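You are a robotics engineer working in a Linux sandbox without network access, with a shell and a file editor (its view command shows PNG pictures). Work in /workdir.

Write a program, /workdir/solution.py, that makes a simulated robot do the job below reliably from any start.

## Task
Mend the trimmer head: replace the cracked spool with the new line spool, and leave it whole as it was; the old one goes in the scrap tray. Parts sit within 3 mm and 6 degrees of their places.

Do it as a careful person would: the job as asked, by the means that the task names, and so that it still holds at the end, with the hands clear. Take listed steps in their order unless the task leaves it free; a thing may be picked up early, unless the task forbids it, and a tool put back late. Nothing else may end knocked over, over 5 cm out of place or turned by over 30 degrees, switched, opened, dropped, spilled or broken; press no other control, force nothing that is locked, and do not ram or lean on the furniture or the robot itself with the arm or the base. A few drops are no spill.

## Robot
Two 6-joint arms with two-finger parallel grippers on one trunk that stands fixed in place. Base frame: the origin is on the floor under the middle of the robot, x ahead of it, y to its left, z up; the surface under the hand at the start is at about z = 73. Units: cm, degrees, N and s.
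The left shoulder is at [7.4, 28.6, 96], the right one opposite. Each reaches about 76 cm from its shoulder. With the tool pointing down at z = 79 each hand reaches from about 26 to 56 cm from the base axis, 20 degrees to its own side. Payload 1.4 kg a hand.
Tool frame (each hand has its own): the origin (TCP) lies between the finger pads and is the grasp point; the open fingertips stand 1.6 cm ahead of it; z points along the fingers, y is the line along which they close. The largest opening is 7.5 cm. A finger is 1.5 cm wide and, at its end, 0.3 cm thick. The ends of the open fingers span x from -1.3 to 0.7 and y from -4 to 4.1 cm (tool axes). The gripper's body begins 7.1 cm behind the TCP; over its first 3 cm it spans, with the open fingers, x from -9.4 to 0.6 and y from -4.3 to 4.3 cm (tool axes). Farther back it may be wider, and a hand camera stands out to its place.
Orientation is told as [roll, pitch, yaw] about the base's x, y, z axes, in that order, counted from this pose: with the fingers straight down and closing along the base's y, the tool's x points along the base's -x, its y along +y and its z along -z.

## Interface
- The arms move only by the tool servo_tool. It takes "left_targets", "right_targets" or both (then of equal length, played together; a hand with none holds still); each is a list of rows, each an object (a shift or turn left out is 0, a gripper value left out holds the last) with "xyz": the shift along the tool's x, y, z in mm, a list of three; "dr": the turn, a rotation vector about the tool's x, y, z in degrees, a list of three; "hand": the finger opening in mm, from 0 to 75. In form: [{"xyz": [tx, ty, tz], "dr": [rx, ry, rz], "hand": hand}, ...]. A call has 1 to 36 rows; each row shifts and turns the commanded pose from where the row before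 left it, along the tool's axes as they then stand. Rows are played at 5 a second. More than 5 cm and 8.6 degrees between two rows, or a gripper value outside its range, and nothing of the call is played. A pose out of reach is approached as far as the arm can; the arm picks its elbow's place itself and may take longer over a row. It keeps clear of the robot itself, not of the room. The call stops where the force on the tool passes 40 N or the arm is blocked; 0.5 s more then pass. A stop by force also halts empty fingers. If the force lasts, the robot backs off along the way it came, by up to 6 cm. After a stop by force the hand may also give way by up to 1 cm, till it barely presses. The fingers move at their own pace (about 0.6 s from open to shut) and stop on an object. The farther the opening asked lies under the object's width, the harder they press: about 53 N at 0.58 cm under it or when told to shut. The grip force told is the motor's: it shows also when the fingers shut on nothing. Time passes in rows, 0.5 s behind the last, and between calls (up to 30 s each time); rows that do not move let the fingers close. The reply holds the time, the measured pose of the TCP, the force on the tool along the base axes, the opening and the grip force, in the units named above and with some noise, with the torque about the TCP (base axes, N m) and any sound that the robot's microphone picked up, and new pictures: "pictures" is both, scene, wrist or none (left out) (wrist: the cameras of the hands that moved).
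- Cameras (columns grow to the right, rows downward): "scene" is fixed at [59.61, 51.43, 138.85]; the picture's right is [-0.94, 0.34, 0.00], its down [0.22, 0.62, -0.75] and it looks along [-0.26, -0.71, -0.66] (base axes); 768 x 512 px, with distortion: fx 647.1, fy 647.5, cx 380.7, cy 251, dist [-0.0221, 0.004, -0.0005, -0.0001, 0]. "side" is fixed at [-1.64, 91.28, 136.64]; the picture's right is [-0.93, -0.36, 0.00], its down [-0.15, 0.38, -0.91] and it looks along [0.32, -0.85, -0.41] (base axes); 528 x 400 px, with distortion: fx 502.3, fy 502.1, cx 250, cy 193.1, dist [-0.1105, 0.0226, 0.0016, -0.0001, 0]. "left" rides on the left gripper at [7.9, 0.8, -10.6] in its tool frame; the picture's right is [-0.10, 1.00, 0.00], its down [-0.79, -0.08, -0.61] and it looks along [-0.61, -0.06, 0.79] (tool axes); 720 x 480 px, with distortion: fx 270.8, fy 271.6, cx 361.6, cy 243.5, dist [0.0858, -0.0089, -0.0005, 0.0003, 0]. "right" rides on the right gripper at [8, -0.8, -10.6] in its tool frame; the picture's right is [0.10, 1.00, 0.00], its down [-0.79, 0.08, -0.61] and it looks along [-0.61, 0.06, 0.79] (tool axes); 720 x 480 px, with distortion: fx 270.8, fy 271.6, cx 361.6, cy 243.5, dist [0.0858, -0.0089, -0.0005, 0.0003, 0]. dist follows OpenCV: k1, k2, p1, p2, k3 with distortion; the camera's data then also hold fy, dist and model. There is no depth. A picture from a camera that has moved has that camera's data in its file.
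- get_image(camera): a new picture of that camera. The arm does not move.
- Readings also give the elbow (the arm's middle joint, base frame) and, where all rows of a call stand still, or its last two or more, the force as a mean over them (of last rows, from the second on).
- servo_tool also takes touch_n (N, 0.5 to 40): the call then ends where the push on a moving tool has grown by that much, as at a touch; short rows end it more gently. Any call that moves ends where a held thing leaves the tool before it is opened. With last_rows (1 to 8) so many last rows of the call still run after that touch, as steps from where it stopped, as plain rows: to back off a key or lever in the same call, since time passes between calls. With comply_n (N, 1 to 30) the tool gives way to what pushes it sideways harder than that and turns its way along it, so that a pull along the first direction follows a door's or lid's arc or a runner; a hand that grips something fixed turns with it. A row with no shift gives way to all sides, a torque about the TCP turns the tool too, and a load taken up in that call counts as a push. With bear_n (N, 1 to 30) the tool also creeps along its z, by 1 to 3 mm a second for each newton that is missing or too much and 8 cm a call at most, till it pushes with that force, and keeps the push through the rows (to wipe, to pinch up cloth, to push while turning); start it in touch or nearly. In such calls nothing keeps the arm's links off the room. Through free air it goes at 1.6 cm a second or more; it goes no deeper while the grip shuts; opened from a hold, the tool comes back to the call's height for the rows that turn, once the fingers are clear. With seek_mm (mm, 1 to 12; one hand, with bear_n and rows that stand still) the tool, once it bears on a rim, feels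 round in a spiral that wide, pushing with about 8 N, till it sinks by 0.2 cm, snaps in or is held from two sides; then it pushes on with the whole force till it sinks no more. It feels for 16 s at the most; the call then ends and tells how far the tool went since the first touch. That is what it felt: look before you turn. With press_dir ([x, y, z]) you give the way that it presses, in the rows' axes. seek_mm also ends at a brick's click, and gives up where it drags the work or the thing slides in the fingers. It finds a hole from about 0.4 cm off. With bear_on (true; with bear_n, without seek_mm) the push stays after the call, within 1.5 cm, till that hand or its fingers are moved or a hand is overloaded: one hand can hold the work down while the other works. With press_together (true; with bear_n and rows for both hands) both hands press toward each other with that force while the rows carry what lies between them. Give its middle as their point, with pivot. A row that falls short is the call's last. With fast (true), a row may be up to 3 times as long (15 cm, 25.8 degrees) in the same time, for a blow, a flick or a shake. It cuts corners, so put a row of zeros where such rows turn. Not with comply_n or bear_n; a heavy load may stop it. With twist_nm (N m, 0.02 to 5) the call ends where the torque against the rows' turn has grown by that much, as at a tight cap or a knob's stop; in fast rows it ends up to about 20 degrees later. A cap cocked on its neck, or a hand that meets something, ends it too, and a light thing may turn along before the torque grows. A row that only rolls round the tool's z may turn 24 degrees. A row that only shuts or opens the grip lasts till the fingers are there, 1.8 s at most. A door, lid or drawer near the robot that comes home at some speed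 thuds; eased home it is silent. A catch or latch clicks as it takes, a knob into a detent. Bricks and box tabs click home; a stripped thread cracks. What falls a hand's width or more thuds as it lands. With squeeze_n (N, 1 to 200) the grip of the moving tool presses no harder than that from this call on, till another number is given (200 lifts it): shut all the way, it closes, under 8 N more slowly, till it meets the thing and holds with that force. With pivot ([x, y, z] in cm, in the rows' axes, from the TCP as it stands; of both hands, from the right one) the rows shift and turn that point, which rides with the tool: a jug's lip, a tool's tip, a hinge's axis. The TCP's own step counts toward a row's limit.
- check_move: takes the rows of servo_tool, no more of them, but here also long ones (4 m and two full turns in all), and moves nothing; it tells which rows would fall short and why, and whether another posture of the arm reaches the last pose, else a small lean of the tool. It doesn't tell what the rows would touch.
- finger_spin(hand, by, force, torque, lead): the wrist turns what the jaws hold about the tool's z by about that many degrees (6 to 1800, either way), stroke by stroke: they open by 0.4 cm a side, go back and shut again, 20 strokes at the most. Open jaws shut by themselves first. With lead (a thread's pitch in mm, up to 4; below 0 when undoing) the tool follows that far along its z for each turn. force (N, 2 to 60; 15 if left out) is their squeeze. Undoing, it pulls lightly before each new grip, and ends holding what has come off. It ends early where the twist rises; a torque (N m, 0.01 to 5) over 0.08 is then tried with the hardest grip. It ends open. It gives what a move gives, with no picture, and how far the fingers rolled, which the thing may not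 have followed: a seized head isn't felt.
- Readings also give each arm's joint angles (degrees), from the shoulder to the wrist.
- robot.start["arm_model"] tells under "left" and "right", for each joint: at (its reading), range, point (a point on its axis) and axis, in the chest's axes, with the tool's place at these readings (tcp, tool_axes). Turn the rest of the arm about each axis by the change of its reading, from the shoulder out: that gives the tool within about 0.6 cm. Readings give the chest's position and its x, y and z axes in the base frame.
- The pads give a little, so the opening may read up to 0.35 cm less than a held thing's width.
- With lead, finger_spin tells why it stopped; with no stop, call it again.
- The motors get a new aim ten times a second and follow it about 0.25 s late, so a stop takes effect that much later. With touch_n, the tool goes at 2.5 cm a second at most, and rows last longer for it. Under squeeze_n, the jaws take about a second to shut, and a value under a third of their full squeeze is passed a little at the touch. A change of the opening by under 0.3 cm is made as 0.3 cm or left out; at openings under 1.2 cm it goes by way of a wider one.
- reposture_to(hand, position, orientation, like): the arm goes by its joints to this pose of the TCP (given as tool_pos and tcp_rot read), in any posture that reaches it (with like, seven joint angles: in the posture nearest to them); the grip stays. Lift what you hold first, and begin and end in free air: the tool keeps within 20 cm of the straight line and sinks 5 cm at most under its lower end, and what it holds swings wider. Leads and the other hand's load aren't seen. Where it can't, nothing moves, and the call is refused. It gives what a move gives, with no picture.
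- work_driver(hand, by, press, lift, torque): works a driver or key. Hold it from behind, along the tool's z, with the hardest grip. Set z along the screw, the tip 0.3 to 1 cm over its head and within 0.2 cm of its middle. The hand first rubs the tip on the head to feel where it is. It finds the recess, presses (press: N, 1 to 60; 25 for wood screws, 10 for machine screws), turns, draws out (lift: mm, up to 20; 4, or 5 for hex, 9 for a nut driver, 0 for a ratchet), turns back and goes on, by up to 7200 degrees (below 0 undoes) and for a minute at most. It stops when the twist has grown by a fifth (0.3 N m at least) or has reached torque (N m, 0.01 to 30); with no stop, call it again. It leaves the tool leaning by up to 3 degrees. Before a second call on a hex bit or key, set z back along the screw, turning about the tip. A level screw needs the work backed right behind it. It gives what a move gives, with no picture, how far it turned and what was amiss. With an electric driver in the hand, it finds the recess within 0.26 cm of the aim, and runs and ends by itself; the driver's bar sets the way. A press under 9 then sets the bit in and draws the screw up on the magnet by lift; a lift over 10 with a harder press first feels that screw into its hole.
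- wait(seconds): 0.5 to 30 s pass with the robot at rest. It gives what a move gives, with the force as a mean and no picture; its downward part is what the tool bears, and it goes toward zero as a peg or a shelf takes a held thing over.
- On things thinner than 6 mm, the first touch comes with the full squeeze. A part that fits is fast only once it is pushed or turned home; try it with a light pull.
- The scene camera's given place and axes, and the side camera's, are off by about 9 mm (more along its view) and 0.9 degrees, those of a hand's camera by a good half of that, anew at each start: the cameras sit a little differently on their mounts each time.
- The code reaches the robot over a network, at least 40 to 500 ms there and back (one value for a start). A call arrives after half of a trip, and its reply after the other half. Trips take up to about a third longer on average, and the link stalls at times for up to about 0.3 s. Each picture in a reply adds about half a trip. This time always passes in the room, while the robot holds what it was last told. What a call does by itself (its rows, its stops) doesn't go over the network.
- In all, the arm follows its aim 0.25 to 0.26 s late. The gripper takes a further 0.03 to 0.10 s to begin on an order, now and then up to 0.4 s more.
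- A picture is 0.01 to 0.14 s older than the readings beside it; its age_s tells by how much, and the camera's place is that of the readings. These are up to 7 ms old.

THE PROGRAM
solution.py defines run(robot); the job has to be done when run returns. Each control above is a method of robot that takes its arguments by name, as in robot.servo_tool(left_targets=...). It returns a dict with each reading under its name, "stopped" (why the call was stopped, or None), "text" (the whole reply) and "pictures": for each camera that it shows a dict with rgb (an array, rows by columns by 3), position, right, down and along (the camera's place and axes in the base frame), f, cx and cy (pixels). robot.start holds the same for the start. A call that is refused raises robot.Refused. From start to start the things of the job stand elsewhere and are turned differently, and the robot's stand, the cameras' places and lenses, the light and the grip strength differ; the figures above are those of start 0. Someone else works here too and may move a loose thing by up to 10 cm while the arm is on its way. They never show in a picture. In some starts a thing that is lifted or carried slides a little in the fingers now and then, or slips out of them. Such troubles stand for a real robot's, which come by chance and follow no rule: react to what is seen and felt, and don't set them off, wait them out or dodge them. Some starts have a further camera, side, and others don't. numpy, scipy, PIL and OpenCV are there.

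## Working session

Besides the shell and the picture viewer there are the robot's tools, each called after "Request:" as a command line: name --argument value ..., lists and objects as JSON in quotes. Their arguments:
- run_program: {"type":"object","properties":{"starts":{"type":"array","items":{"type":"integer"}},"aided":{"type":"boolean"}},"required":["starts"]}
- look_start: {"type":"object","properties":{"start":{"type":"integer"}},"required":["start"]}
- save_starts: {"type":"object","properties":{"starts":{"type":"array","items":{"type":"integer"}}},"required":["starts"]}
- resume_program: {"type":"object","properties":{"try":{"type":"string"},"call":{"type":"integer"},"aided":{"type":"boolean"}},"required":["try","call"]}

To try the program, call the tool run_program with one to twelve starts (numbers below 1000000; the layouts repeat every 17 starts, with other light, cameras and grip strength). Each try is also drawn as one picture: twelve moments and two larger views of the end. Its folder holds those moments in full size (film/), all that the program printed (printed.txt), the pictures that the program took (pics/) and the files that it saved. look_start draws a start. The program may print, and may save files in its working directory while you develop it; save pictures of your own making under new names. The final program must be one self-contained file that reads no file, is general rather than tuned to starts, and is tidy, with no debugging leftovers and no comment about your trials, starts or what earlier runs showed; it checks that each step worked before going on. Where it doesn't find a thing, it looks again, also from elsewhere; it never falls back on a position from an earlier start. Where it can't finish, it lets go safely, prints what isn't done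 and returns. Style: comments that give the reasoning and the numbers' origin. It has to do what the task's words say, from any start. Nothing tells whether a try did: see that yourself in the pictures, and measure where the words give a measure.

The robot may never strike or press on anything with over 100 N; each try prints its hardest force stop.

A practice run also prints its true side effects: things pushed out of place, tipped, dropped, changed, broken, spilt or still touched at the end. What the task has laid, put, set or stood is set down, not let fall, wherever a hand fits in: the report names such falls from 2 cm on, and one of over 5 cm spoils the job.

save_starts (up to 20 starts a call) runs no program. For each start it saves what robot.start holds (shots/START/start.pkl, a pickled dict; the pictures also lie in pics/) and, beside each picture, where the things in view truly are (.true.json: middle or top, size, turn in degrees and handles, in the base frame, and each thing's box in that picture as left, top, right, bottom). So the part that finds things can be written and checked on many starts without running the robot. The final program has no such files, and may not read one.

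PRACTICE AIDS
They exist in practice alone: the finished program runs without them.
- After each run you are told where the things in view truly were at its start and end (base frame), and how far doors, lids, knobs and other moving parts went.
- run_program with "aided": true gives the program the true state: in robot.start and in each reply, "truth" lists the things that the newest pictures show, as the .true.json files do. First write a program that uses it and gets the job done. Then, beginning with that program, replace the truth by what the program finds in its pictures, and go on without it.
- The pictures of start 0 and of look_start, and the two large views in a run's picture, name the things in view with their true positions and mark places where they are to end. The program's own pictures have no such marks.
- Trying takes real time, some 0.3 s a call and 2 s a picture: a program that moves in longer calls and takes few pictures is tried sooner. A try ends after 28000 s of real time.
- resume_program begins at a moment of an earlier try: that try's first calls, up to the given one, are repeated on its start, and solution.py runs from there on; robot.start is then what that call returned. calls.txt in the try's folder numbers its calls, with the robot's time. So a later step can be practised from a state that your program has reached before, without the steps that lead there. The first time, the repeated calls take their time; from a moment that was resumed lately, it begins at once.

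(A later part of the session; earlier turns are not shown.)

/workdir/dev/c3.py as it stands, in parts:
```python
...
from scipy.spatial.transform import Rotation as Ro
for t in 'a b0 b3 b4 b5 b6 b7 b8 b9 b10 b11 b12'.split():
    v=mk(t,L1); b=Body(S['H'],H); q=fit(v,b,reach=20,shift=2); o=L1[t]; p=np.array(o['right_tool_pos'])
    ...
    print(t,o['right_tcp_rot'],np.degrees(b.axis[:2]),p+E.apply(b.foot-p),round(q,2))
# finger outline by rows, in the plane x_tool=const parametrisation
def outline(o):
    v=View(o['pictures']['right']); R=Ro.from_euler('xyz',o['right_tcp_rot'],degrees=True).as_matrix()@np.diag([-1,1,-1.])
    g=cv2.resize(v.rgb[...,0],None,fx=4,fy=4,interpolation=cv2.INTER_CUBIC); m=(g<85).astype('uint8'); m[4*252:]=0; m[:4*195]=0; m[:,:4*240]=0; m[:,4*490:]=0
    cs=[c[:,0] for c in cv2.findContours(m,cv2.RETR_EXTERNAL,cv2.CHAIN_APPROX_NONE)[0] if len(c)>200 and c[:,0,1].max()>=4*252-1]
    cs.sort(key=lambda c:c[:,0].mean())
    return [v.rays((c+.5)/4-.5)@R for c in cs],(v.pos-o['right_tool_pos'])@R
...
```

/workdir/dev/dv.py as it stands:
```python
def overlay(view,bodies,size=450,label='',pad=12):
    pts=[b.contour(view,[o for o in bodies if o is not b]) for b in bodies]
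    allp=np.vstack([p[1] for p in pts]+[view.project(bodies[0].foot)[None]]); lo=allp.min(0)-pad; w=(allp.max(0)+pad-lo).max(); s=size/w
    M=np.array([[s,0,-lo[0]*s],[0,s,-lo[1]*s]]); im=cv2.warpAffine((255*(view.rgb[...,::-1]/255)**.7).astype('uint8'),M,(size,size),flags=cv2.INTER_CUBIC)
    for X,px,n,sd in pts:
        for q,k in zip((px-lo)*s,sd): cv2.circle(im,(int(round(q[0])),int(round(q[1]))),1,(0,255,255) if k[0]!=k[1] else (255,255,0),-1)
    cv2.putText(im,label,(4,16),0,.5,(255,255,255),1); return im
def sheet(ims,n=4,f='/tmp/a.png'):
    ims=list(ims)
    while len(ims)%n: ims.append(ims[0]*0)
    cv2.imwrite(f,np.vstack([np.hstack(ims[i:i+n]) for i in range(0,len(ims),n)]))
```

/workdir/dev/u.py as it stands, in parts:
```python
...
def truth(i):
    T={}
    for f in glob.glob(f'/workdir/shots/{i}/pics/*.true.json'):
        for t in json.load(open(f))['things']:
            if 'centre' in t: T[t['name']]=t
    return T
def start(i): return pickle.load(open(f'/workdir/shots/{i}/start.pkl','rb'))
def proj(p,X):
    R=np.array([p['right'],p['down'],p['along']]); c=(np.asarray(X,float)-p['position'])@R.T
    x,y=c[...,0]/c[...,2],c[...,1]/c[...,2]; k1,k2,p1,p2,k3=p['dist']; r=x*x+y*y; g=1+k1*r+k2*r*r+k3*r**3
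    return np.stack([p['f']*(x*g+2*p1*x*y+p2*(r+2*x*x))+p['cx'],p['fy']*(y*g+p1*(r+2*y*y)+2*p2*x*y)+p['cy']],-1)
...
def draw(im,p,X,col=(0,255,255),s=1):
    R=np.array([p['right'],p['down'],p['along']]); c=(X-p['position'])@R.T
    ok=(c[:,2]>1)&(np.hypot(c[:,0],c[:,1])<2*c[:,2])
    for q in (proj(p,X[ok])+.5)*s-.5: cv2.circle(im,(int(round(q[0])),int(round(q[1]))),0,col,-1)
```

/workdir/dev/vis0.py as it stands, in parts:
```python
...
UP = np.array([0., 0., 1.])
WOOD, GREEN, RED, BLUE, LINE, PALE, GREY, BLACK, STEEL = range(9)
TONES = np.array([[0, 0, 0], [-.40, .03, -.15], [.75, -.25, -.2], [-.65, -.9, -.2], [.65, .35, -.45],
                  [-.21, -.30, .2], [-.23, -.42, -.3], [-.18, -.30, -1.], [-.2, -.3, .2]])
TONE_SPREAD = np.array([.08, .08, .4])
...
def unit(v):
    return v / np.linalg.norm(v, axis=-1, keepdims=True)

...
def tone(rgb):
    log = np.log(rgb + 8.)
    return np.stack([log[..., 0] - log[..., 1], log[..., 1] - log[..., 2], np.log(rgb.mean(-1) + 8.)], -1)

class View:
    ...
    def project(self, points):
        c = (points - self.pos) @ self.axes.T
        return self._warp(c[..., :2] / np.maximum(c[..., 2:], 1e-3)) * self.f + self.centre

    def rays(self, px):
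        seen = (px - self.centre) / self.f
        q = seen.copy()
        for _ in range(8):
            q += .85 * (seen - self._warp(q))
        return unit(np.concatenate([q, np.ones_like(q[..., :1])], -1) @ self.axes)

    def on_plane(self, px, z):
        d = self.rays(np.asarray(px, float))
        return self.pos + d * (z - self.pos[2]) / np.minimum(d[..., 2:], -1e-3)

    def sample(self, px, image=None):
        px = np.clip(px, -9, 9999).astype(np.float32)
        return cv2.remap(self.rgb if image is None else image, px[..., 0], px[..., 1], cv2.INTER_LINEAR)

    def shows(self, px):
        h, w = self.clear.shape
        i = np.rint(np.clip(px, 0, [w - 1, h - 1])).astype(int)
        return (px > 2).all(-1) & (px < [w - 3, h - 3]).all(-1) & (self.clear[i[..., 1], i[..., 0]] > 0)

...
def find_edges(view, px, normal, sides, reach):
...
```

```bash
cd /workdir/dev; python3 - <<'E'
s=open('c3.py').read()
s=s[:s.index("for t in 'a b0")]+s[s.index('# finger'):]
s=s.replace("m=(g<85)","g=g/cv2.GaussianBlur(cv2.dilate(cv2.GaussianBlur(g,(0,0),6),np.ones((9,161))),(0,0),20); m=(g<.7)").replace("4*252","4*250")
s=s.replace("    cs.sort","    print([(len(c),c.mean(0)/4) for c in cs])\n    cs.sort")
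open('c3.py','w').write(s)
E
python3 c3.py; python3 -c "
from u import *
ims=[]
for i in range(17,33):
  for c in ('left','right')[i%2:i%2+1]:
    ims.append(cv2.resize(start(i)['pictures'][c]['rgb'][170:290,250:480,::-1],None,fx=1.9,fy=1.9,interpolation=cv2.INTER_CUBIC))
cv2.imwrite('/tmp/a.png',np.vstack([np.hstack(ims[i:i+4]) for i in range(0,16,4)]))
for i in (0,17,34,51,1,18,35,52,11,28,45):
    T=truth(i);d=start(i);print(i,T['trimmer head']['centre'],T['new line spool']['centre'],T['scrap tray']['centre'],d['left_tool_pos'],d['pictures']['scene']['position'],list(d['pictures']))
print(truth(11)['trimmer head leaflet'],truth(14)['trimmer head leaflet'],truth(8)['trimmer head leaflet'])
print(set((p['f'],p['rgb'].shape) for i in range(57) for c,p in start(i)['pictures'].items() if c in('left','right')), [i for i in range(57) if 'side' not in start(i)['pictures']])
"
```

```text
[(455, array([449.45, 237.43])), (624, array([277.53, 233.65]))]
[(455, array([425.36, 236.49])), (552, array([306.54, 232.98]))]
[(456, array([400.96, 235.18])), (484, array([334.  , 232.83]))]
[  7.98  -0.84 -10.59] [2, 2, 2]
0 0.002 [ 0.86 -0.04  1.65] [0.89 0.17 1.61]
0 0.005 [ 0.83 -0.07  1.63] [0.82 0.21 1.64]
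0 0.01 [ 0.8  -0.1   1.52] [0.73 0.22 1.65]
0 0.02 [ 0.79 -0.16  1.27] [0.54 0.22 1.68]
0 0.04 [ 0.81 -0.25  0.73] [0.16 0.2  1.76]
0 0.06 [ 0.85 -0.32  0.18] [-0.16  0.21  1.7 ]
0 0.08 [ 0.79 -0.41 -0.19] [-0.43  0.2   1.59]
0 0.1 [ 0.83 -0.47 -0.68] [-0.62  0.2   1.34]
0 0.12 [ 0.83 -0.59 -1.08] [-0.86  0.2   1.17]
0 0.14 [ 0.82 -0.74 -1.45] [-1.1   0.18  0.99]
1 0.002 [0.84 0.32 1.74] [0.95 0.44 1.55]
1 0.005 [0.81 0.25 1.71] [0.92 0.48 1.52]
1 0.01 [0.71 0.24 1.75] [0.9  0.5  1.42]
1 0.02 [0.6  0.2  1.65] [0.87 0.57 1.2 ]
1 0.04 [0.16 0.25 1.81] [0.9  0.65 0.63]
1 0.06 [-0.11  0.22  1.68] [0.87 0.75 0.2 ]
1 0.08 [-0.39  0.24  1.57] [ 0.84  0.84 -0.21]
1 0.1 [-0.58  0.22  1.32] [ 0.81  0.93 -0.6 ]
1 0.12 [-0.81  0.23  1.14] [ 0.81  1.03 -1.01]
1 0.14 [nan nan nan] [nan nan nan]
0 [47.6, -8.9, 77.4] [33.1, -26.4, 76.2] [48.5, 8.5, 75.6] [27.24, 3.35, 97.31] [ 59.61  51.43 138.85] ['scene', 'right', 'left', 'side']
17 [47.6, -9.0, 77.4] [33.1, -26.4, 76.2] [48.5, 8.5, 75.6] [26.5, 7.16, 97.31] [-23.31 -85.65 153.61] ['scene', 'right', 'left', 'side']
34 [47.6, -9.0, 77.4] [33.1, -26.4, 76.2] [48.5, 8.5, 75.6] [27.22, 3.61, 97.31] [-54.33 145.77 193.74] ['scene', 'right', 'left', 'side']
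51 [47.6, -9.0, 77.4] [33.1, -26.4, 76.2] [48.5, 8.5, 75.6] [26.99, 4.99, 97.31] [ 55.33  33.25 157.23] ['scene', 'right', 'left', 'side']
1 [44.9, 8.3, 77.4] [42.5, -7.9, 76.2] [52.9, 26.9, 75.6] [28.06, 18.27, 102.9] [  3.19  69.17 130.34] ['scene', 'right', 'left', 'side']
18 [44.9, 8.3, 77.4] [42.5, -7.9, 76.2] [52.9, 26.9, 75.6] [29.21, 16.17, 100.99] [ 24.97 -36.94 154.31] ['scene', 'right', 'left', 'side']
35 [44.9, 8.3, 77.4] [42.5, -7.9, 76.2] [52.9, 26.9, 75.6] [34.04, 20.01, 97.28] [ 22.53 -37.49 153.17] ['scene', 'right', 'left', 'side']
52 [44.9, 8.3, 77.4] [42.5, -7.9, 76.2] [52.9, 26.9, 75.6] [29.11, 16.32, 99.59] [ 22.13  77.03 131.88] ['scene', 'right', 'left', 'side']
11 [23.7, 21.3, 77.4] [38.0, 15.3, 76.2] [12.5, 49.0, 75.6] [30.04, 45.94, 97.28] [ -6.    74.44 152.34] ['scene', 'right', 'left', 'side']
28 [23.7, 21.3, 77.4] [38.0, 15.3, 76.2] [12.5, 49.0, 75.6] [22.9, 32.14, 102.18] [-14.54  78.04 144.86] ['scene', 'right', 'left', 'side']
45 [23.7, 21.3, 77.4] [38.0, 15.3, 76.2] [12.5, 49.0, 75.6] [29.8, 39.04, 97.29] [ -3.09  71.16 155.9 ] ['scene', 'right', 'left', 'side']
{'name': 'trimmer head leaflet', 'centre': [39.0, 54.0, 86.3], 'size': [42.0, 19.3, 26.5], 'yaw': -48.0, 'tilt': 0, 'foot_top_z': [73.0, 99.5], 'box': [285, -22, 757, 432]} {'name': 'trimmer head leaflet', 'centre': [62.3, -14.4, 86.3], 'size': [42.0, 19.3, 26.5], 'yaw': -93.0, 'tilt': 0, 'foot_top_z': [73.0, 99.5], 'box': [73, 282, 398, 500]} {'name': 'trimmer head leaflet', 'centre': [62.6, -1.3, 86.3], 'size': [42.0, 19.3, 26.5], 'yaw': -88.0, 'tilt': 0, 'foot_top_z': [73.0, 99.5], 'box': [98, 259, 439, 498]}
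{(270.8, (480, 720, 3))} []
```

View /tmp/a.png

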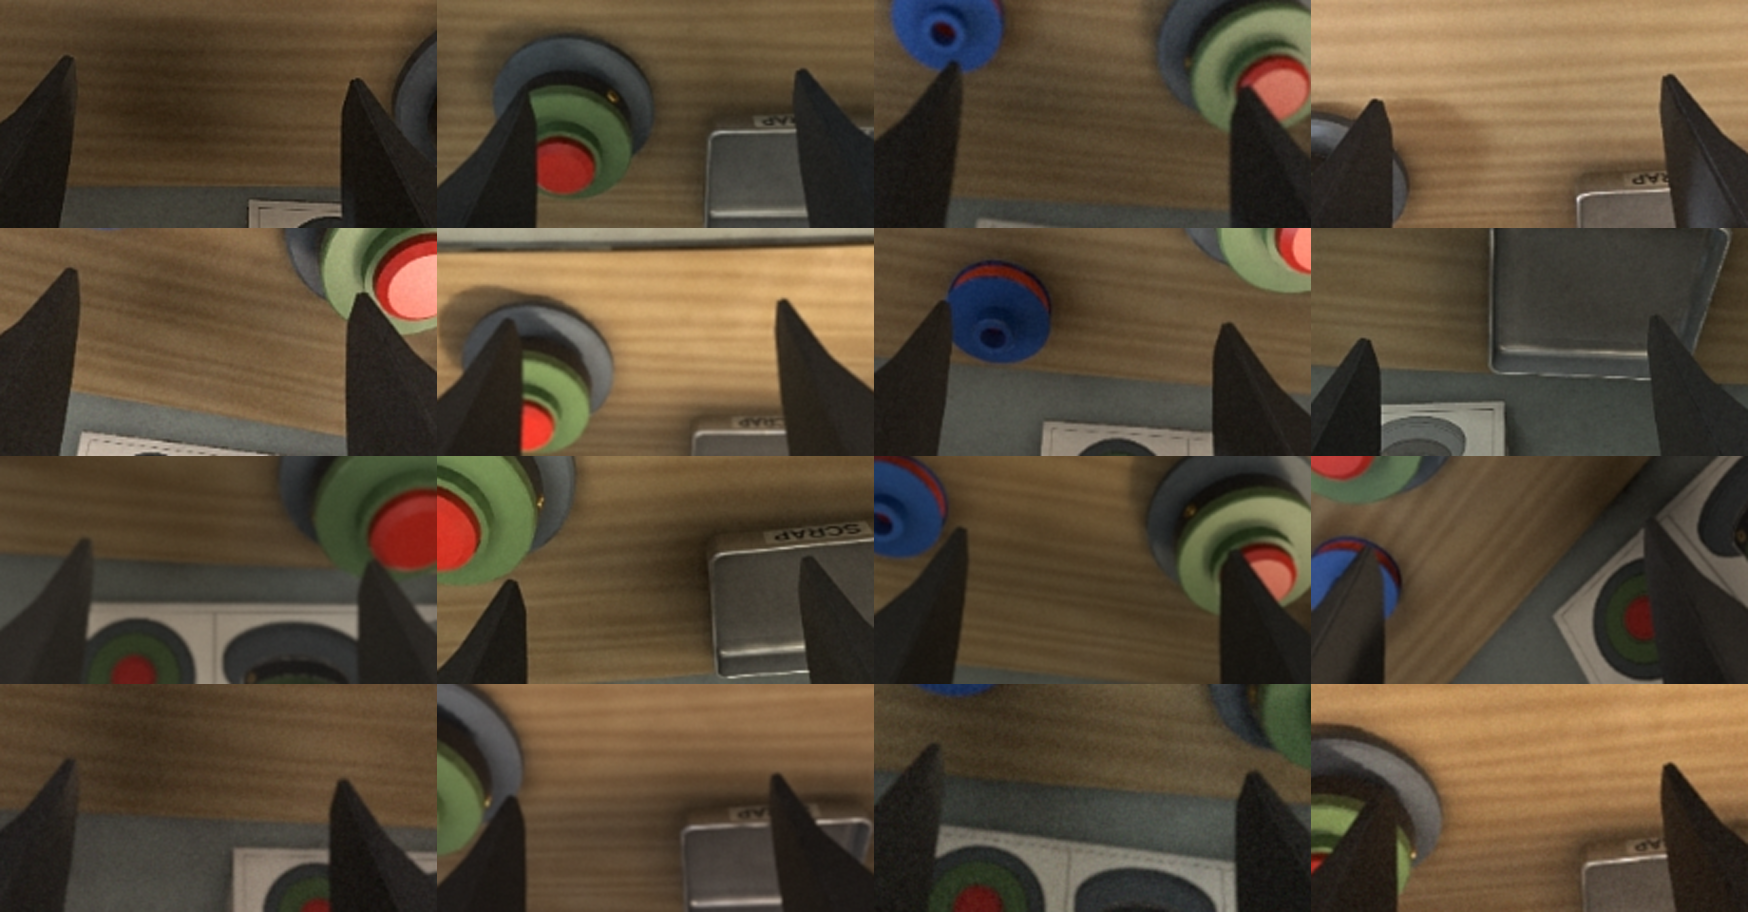

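```bash
cd /workdir/dev; cat > fing.py <<'E'
from vis0 import *
from u import start
np.set_printoptions(precision=2,suppress=True,linewidth=150)
TIP=np.array([(-1.3,0,.89),(-1.03,0,1.05),(-.8,0,1.23),(-.61,0,1.48),(-.33,0,1.6),(-.04,0,1.66),(.35,0,1.6),(.68,.02,1.56),(.68,.24,1.54),(.65,.31,1.36),(.64,.37,1.13),(.65,.45,.58),(.66,.53,.09),(.63,.62,-.3),(.62,.7,-.74),(.62,.81,-1.15),(.62,.96,-1.55)])
def tip_points(opening):
    k=np.arange(0,len(TIP)-1,1/3)+1/6; i=k.astype(int)
    P=TIP[i]+(k-i)[:,None]*(TIP[i+1]-TIP[i]); T=TIP[i+1]-TIP[i]; P=P+[0,opening/2,0]
    return np.vstack([P,P*[1,-1,1]]),np.vstack([T,-T*[1,-1,1]])
def finger_shift(view,pos,R,opening):
    P,T=tip_points(opening); shift=np.zeros(3)
    sides=np.tile([BLACK,WOOD],(len(P),1))
    def geo(shift):
        X=pos+(P+shift)@R.T; px=view.project(X); normal=unit(view.project(X+.01*T@R.T)-px)[:,::-1]*[1,-1]
        J=np.column_stack([((view.project(X+1e-3*R[:,k])-px)*normal).sum(1)/1e-3 for k in range(3)])
        return px,normal,J
    px,normal,J=geo(shift)
    lum=cv2.GaussianBlur(tone(view.rgb)[...,2],(0,0),.8)
    g=np.arange(-1.2,1.21,.08); grid=np.stack(np.meshgrid(g,g,np.arange(-1.5,1.6,.25)),-1).reshape(-1,3)@view.axes@R
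    q=view.project(pos+(P+grid[:,None])@R.T)
    sc=np.clip(view.sample(q+1.5*normal,lum)-view.sample(q-1.5*normal,lum),-.1,.3).mean(1)
    shift=grid[sc.argmax()]
    for span,slack in ((4,1.5),(3,.8),(2,.5),(2,.5)):
        px,normal,J=geo(shift); off,wt=find_edges(view,px,normal,sides,span); move=np.zeros(3)
        for _ in range(5):
            w=wt/(1+((off-J@move)/slack)**2); move=np.linalg.solve(J.T@(J*w[:,None])+np.eye(3),J.T@(w*off))
        shift=shift+move
    r=off-J@move
    return shift,np.mean((wt>.3)&(np.abs(r)<.8)),r*(wt>.3),px
def pose(o,h): return np.array(o[h+'_tool_pos']),Rotation.from_euler('xyz',o[h+'_tcp_rot'],degrees=True).as_matrix()@np.diag([-1,1,-1.])
if __name__=='__main__':
    import pickle,time
    out=[];res=[]
    for i in range(57):
        d=start(i)
        for h in ('left','right'):
            t0=time.time();s,q,r,px=finger_shift(View(d['pictures'][h]),*pose(d,h),d[h+'_opening']); out.append([*s,q]); res.append(r)
    out=np.array(out); print(time.time()-t0, np.sort(out[:,3])[:20]); ok=out[:,3]>.7
    for k in (0,1): print(out[k::2][ok[k::2]].mean(0),out[k::2][ok[k::2]].std(0),np.abs(out[k::2][ok[k::2]]).max(0))
    print(np.median(np.array(res)[ok],0).reshape(2,-1,3).mean(2))
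    L1=pickle.load(open('../runs/002_start2/log.pkl','rb'))
    for t,o in L1[:22]:
        if 'right' in o['pictures'] and o['right_opening']>1:
            v=View(o['pictures']['right']);p,R=pose(o,'right'); s,q,r,px=finger_shift(v,p,R,o['right_opening']); print(t,s,round(q,2),(v.pos-p)@R,v.axes@(p+R@s-v.pos))
E
python3 fing.py
```

```text
0.11803674697875977 [0.   0.   0.16 0.16 0.17 0.19 0.2  0.26 0.27 0.29 0.31 0.33 0.33 0.33 0.34 0.34 0.35 0.35 0.35 0.35]
[ 0.05  0.06 -0.1   0.77] [0.21 0.25 0.43 0.05] [0.36 0.56 0.67 0.88]
[ 0.06 -0.04 -0.11  0.85] [0.53 0.34 0.45 0.06] [0.96 0.85 1.39 0.97]
[[-0.11 -0.06 -0.01  0.06  0.03  0.06  0.08  0.14 -0.   -0.01 -0.09 -0.05  0.    0.    0.03  0.29]
 [-0.06 -0.11 -0.09  0.02  0.02  0.   -0.04  0.   -0.   -0.06 -0.11 -0.07 -0.06 -0.04 -0.03  0.06]]
start [0.19 0.22 0.03] 0.9 [  7.98  -0.85 -10.59] [ 0.32 -0.29 13.21]
g50 [ 0.2   0.22 -0.02] 0.91 [  7.99  -0.85 -10.59] [ 0.32 -0.26 13.17]
g25 [ 0.32  0.2  -0.25] 0.91 [  7.98  -0.83 -10.6 ] [ 0.31 -0.23 12.91]
g75 [0.2  0.22 0.03] 0.89 [  7.98  -0.84 -10.59] [ 0.32 -0.29 13.2 ]
a [ 0.19  0.21 -0.02] 0.78 [  7.97  -0.85 -10.63] [ 0.33 -0.29 13.2 ]
a.fix [0.2  0.2  0.04] 0.77 [  8.    -0.85 -10.58] [ 0.32 -0.29 13.21]
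b0 [0.22 0.2  0.01] 0.83 [  8.02  -0.87 -10.59] [ 0.32 -0.28 13.2 ]
b1 [ 0.19  0.22 -0.02] 0.85 [  7.98  -0.83 -10.62] [ 0.32 -0.28 13.19]
b2 [0.16 0.21 0.08] 0.6 [  7.97  -0.85 -10.58] [ 0.33 -0.31 13.25]
b3 [ 0.23  0.23 -0.02] 0.95 [  8.01  -0.82 -10.6 ] [ 0.31 -0.27 13.17]
b4 [ 0.29  0.3  -0.1 ] 0.8 [  8.05  -0.74 -10.59] [ 0.3  -0.22 13.08]
b5 [ 0.27  0.34 -0.04] 0.7 [  8.    -0.74 -10.61] [ 0.32 -0.26 13.13]
b6 [0.16 0.22 0.  ] 0.74 [  7.95  -0.84 -10.6 ] [ 0.32 -0.28 13.19]
b7 [0.2  0.21 0.06] 0.88 [  7.98  -0.85 -10.57] [ 0.32 -0.29 13.22]
b8 [0.21 0.17 0.02] 0.56 [  8.01  -0.9  -10.62] [ 0.33 -0.3  13.23]
b9 [0.18 0.21 0.03] 0.85 [  7.97  -0.86 -10.59] [ 0.32 -0.29 13.21]
```

```bash
cd /workdir/dev; python3 - <<'E'
s=open('fing.py').read()
s=s.replace("""        X=pos+(P+shift)@R.T; px""","""        X=pos+(P+shift[:3]+shift[3]*np.cross(view.axes[2]@R,P))@R.T; px""")
s=s.replace("""J=np.column_stack([((view.project(X+1e-3*R[:,k])-px)*normal).sum(1)/1e-3 for k in range(3)])""","""J=np.column_stack([((view.project(X+1e-3*m)-px)*normal).sum(1)/1e-3 for m in (*R.T,np.cross(view.axes[2],P@R.T))])""")
s=s.replace("shift=np.zeros(3)","shift=np.zeros(4)").replace("shift=grid[sc.argmax()]","shift=np.r_[grid[sc.argmax()],0]").replace("move=np.zeros(3)","move=np.zeros(4)").replace("np.eye(3)","np.eye(4)")
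s=s[:s.index("    out=np.array(out)")].replace("out=[];","out=[];ims=[];").replace("res.append(r)","""res.append(r)
            im=cv2.resize((255*(d['pictures'][h]['rgb'][180:280,260:470,::-1]/255)**.6).astype('uint8'),None,fx=2.2,fy=2.2,interpolation=cv2.INTER_CUBIC)
            for p in px: cv2.circle(im,tuple(int(v) for v in (p+.5-[260,180])*2.2),0,(0,255,255),-1)
            cv2.putText(im,f'{i}{h} {q:.2f} {s}',(4,16),0,.5,(255,255,255),1); ims.append(im)""")+"""    out=np.array(out); print(np.sort(out[:,4])[::6]); ok=out[:,4]>.7
    for k in (0,1): print(out[k::2][ok[k::2]].mean(0),out[k::2][ok[k::2]].std(0),np.abs(out[k::2][ok[k::2]]).max(0),ok[k::2].sum())
    print(np.degrees(out[ok,3]).std())
    for k in (0,1): print(np.median(np.array(res)[k::2][ok[k::2]],0).reshape(2,-1,3).mean(2))
    exec(open('dv.py').read()); sheet([ims[k] for k in np.argsort(out[:,4])[:24:2]])
"""
open('fing.py','w').write(s)
E
python3 fing.py
```

```text
[0.   0.22 0.34 0.38 0.41 0.43 0.46 0.47 0.51 0.54 0.56 0.58 0.6  0.66 0.69 0.72 0.8  0.86 0.95]
[-0.02  0.08 -0.01  0.    0.77] [0.17 0.24 0.35 0.01 0.06] [0.33 0.56 0.67 0.01 0.9 ] 8
[ 0.06 -0.05 -0.1  -0.    0.89] [0.53 0.34 0.45 0.   0.07] [0.96 0.86 1.39 0.01 0.98] 17
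0.31406733331954884
[[ 0.   -0.03  0.    0.01  0.01 -0.03 -0.01  0.06  0.09  0.   -0.07 -0.01  0.05  0.06 -0.06  0.13]
 [-0.01  0.    0.04  0.09  0.13  0.07 -0.17 -0.08 -0.04 -0.02 -0.04 -0.02 -0.    0.02  0.02  0.21]]
[[-0.29 -0.13 -0.12  0.03  0.07  0.06  0.09  0.03 -0.04 -0.05 -0.13 -0.13 -0.07  0.03  0.02  0.34]
 [-0.05 -0.15 -0.12 -0.02  0.04 -0.01  0.13  0.18  0.07 -0.08 -0.09 -0.04 -0.07  0.01 -0.06  0.1 ]]
```

View /tmp/a.png

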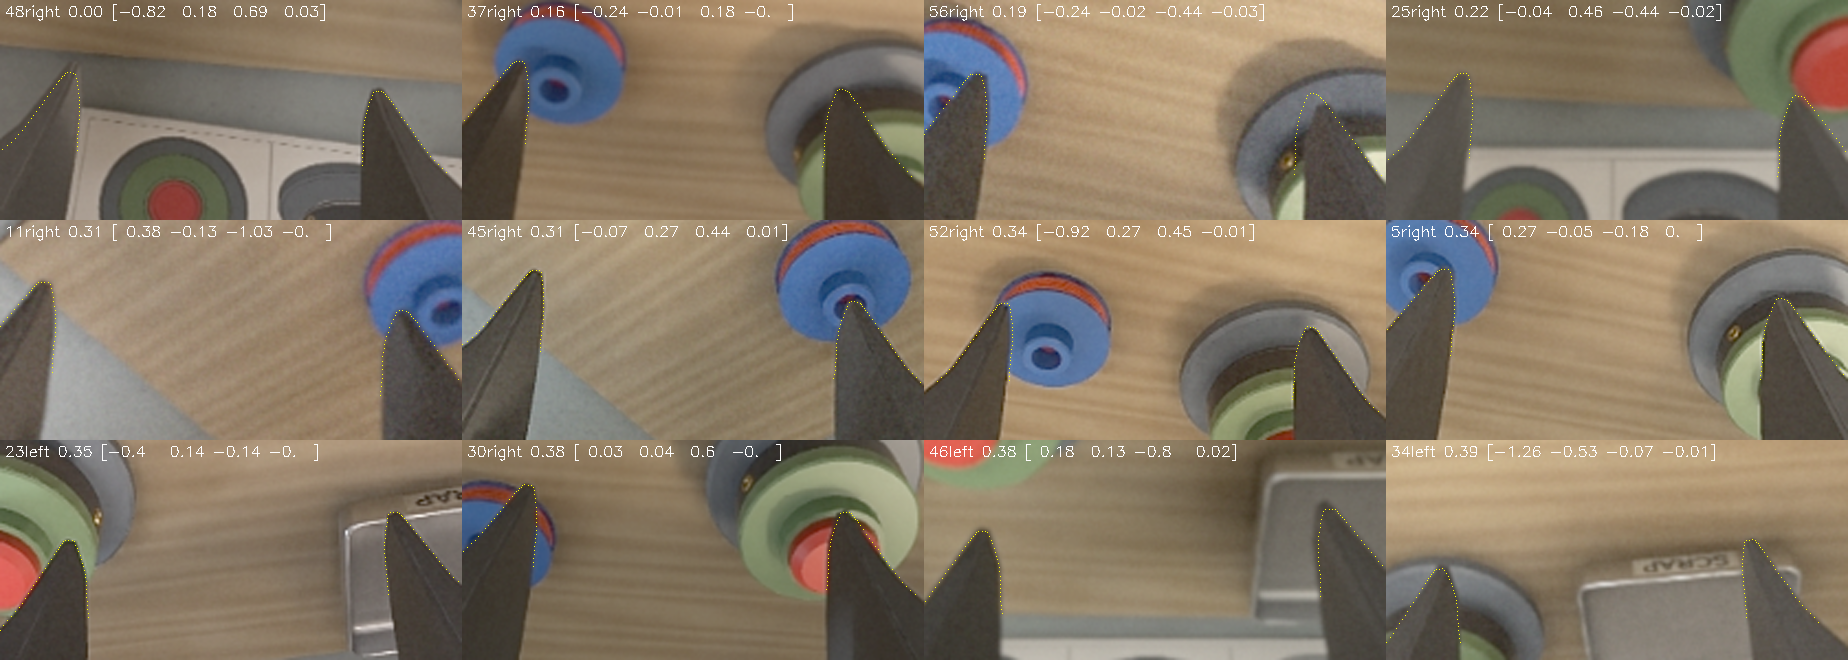

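```bash
cd /workdir/dev; sed -i 's/BLACK, STEEL = range(9)/BLACK, STEEL, FINGER = range(10)/; s/\[-.2, -.3, .2\]\])/[-.2, -.3, .2], [0, 0, -.7]])/' vis0.py; sed -i 's/np.tile(\[BLACK,WOOD\]/np.tile([FINGER,WOOD]/; s/g=np.arange(-1.2,1.21,.08)/g=np.arange(-1.6,1.61,.1)/' fing.py; python3 fing.py; cat > t1.py <<'E'
from vis0 import *
from u import start,truth,proj
np.set_printoptions(precision=2,suppress=True,linewidth=150)
ims=[]
for i,c in [(0,'scene'),(2,'scene'),(6,'scene'),(34,'scene'),(17,'right'),(31,'right'),(22,'left'),(46,'left'),(8,'left'),(23,'left'),(28,'left'),(50,'left')]:
    v=View(start(i)['pictures'][c]); T=tone(cv2.GaussianBlur(v.rgb,(0,0),1.2))
    g=np.stack(np.meshgrid(np.arange(15,60.),np.arange(-40,45.)),-1); px=v.project(np.dstack([g,74.2+0*g[...,0]])); t=v.sample(px,T)[v.shows(px)]
    w=t[:,0]+t[:,1]; k=w>np.percentile(w,60); m=np.median(t[k],0)
    for _ in range(5): m=np.median(t[np.linalg.norm((t-m)[:,:2],axis=1)<.15],0)
    print(i,c,m)
    D=T-m; im=np.dstack([np.clip(128-160*(D[...,0]+D[...,1]),0,255),np.clip(128-250*(D[...,0]-.6*D[...,1]),0,255),np.clip(128+250*(D[...,0]-.6*D[...,1]),0,255)]).astype('uint8')
    ims.append(cv2.resize(im,(450,300),interpolation=cv2.INTER_AREA))
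exec(open('dv.py').read()); sheet(ims)
E
python3 t1.py
```

```text
[0.75 0.79 0.82 0.85 0.86 0.89 0.92 0.92 0.93 0.94 0.95 0.95 0.96 0.97 0.97 0.98 0.99 0.99 1.  ]
[-0.08 -0.08 -0.15 -0.    0.93] [0.5  0.37 0.57 0.01 0.06] [1.48 1.32 1.57 0.02 1.  ] 57
[-0.01  0.05 -0.13 -0.    0.91] [0.49 0.28 0.54 0.01 0.07] [1.   0.86 1.44 0.01 1.  ] 57
0.3241156232272191
[[-0.29 -0.04  0.03  0.11  0.04 -0.01  0.05 -0.02 -0.01 -0.11 -0.1  -0.02  0.02  0.08 -0.06  0.09]
 [-0.48 -0.08 -0.    0.09 -0.01 -0.01  0.23 -0.07 -0.04 -0.07 -0.11 -0.06 -0.06  0.08  0.01  0.14]]
[[-0.5  -0.09  0.    0.1   0.01 -0.    0.21 -0.07 -0.04 -0.06 -0.12 -0.08 -0.05  0.07  0.04  0.17]
 [-0.33 -0.06 -0.04  0.07  0.03  0.04  0.16  0.01  0.04 -0.05 -0.07 -0.01 -0.01  0.05 -0.07  0.05]]
0 scene [0.21 0.35 4.42]
2 scene [0.19 0.33 4.8 ]
6 scene [0.28 0.43 4.46]
34 scene [0.22 0.38 4.59]
17 right [0.23 0.38 4.57]
31 right [0.17 0.34 4.45]
22 left [0.22 0.38 4.78]
46 left [0.19 0.36 4.57]
8 left [0.25 0.39 4.46]
23 left [0.21 0.28 4.67]
28 left [0.13 0.23 4.36]
50 left [0.25 0.38 4.63]
```

View /tmp/a.png

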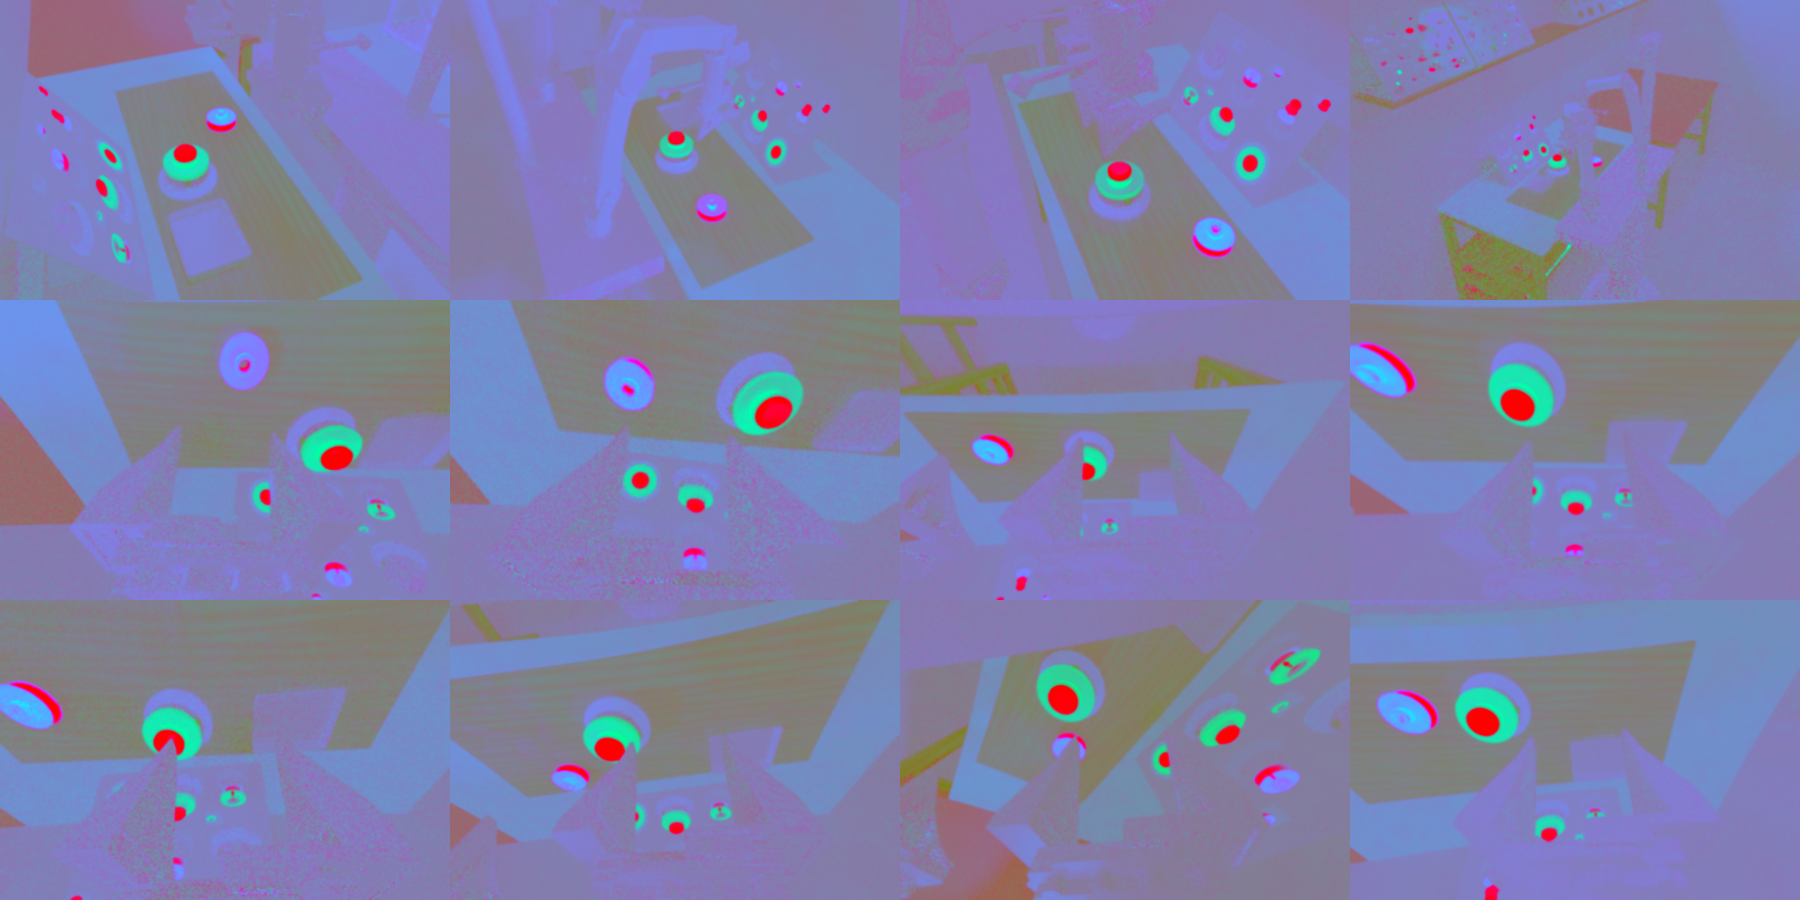

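```bash
cd /workdir/dev; cat > t2.py <<'E'
from u import *
from fing import pose
def box(x0,x1,y0,y1,z0,z1):
    P=[]
    for z in (z0,z1):
        c=[(x0,y0,z),(x1,y0,z),(x1,y1,z),(x0,y1,z),(x0,y0,z)]; P+=[np.linspace(c[k],c[k+1],80) for k in range(4)]
    return np.vstack(P)
HAND=np.array([(.7,4,1.6),(-1.3,4,1),(.7,5,-2),(-4.5,5,-2.5),(.7,8,-7),(-9.4,8,-7),(-9.4,4.3,-10),(-4,6,-10),(9.5,2.5,-9),(7,2.5,-8.5),(10,2.5,-12),(-12,4,-17)])
out=[]
for i in (13,15,11,1):
    d=start(i);p=d['pictures']['scene'];im=(255*(p['rgb'][...,::-1]/255)**.6).astype('uint8')
    draw(im,p,box(-10,12,-44,44,81,85))
    for h in ('left','right'):
        t,R=pose(d,h)
        for q in proj(p,t+np.vstack([HAND,HAND*[1,-1,1]])@R.T): cv2.circle(im,(int(q[0]),int(q[1])),2,(0,0,255),-1)
    out.append(im)
cv2.imwrite('/tmp/a.png',np.vstack([np.hstack(out[:2]),np.hstack(out[2:])]))
E
python3 t2.py
```

```text
(no output)
```

View /tmp/a.png

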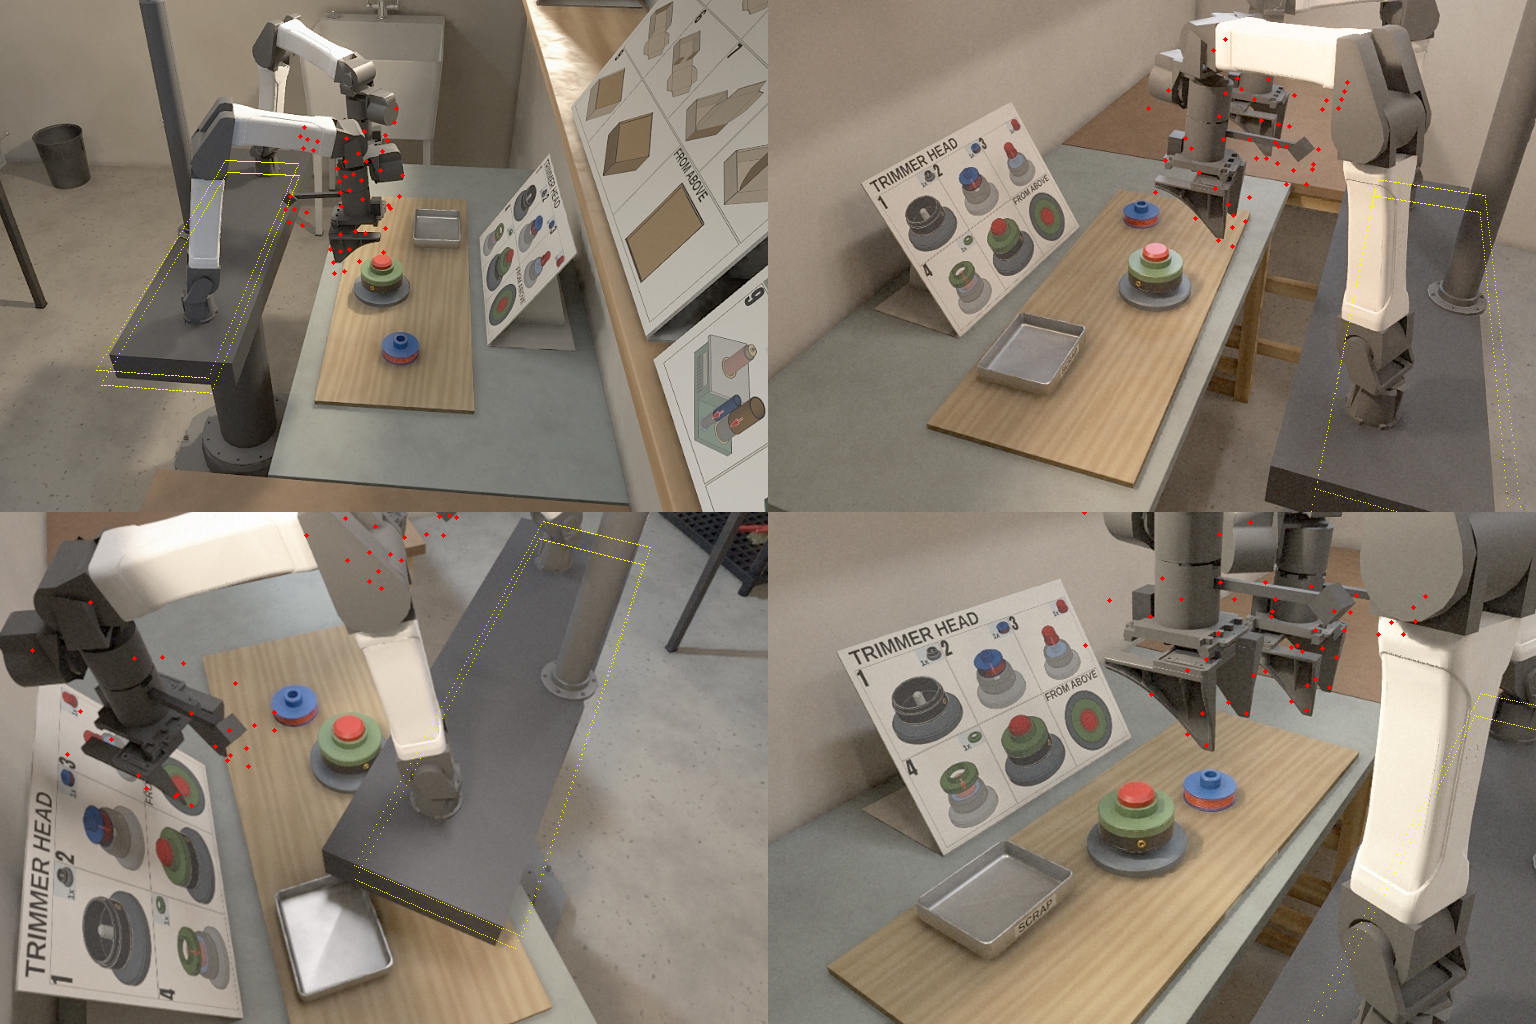

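```bash
cd /workdir/dev; cat > t3.py <<'E'
from vis0 import *
from u import start
np.set_printoptions(precision=1,suppress=True)
def tri(obs):
    A=np.zeros((3,3));b=np.zeros(3)
    for i,px in obs:
        v=View(start(i)['pictures']['scene']); d=v.rays(np.array(px,float)); M=np.eye(3)-np.outer(d,d); A+=M;b+=M@v.pos
    return np.linalg.solve(A,b)
print(tri([(15,(504,462)),(11,(325,333)),(10,(461,434))]),tri([(15,(498,500)),(11,(323,355)),(10,(458,465))]))
print(tri([(13,(232,362)),(2,(365,447))]),tri([(13,(235,381)),(2,(365,463))]))
for i,px in [(13,(110,353)),(11,(505,411)),(13,(232,362)),(11,(437,283)),(13,(200,312)),(15,(605,412))]:
    v=View(start(i)['pictures']['scene']); print(i,v.on_plane(px,89),v.on_plane(px,86))
E
python3 t3.py
```

```text
[16.4 43.5 87.7] [16.4 44.4 82.8]
[ 17.1 -44.6  89.4] [ 17.2 -44.2  84.7]
13 [ -6.5 -43.3  89. ] [ -8.5 -40.3  86. ]
11 [-7.6 45.1 89. ] [-7.7 43.7 86. ]
13 [ 17.  -43.5  89. ] [ 15.8 -40.5  86. ]
11 [ 5.7 32.3 89. ] [ 6.3 30.3 86. ]
13 [  6.6 -30.   89. ] [  5.  -26.6  86. ]
15 [ 7.1 33.5 89. ] [ 6.9 30.2 86. ]
```

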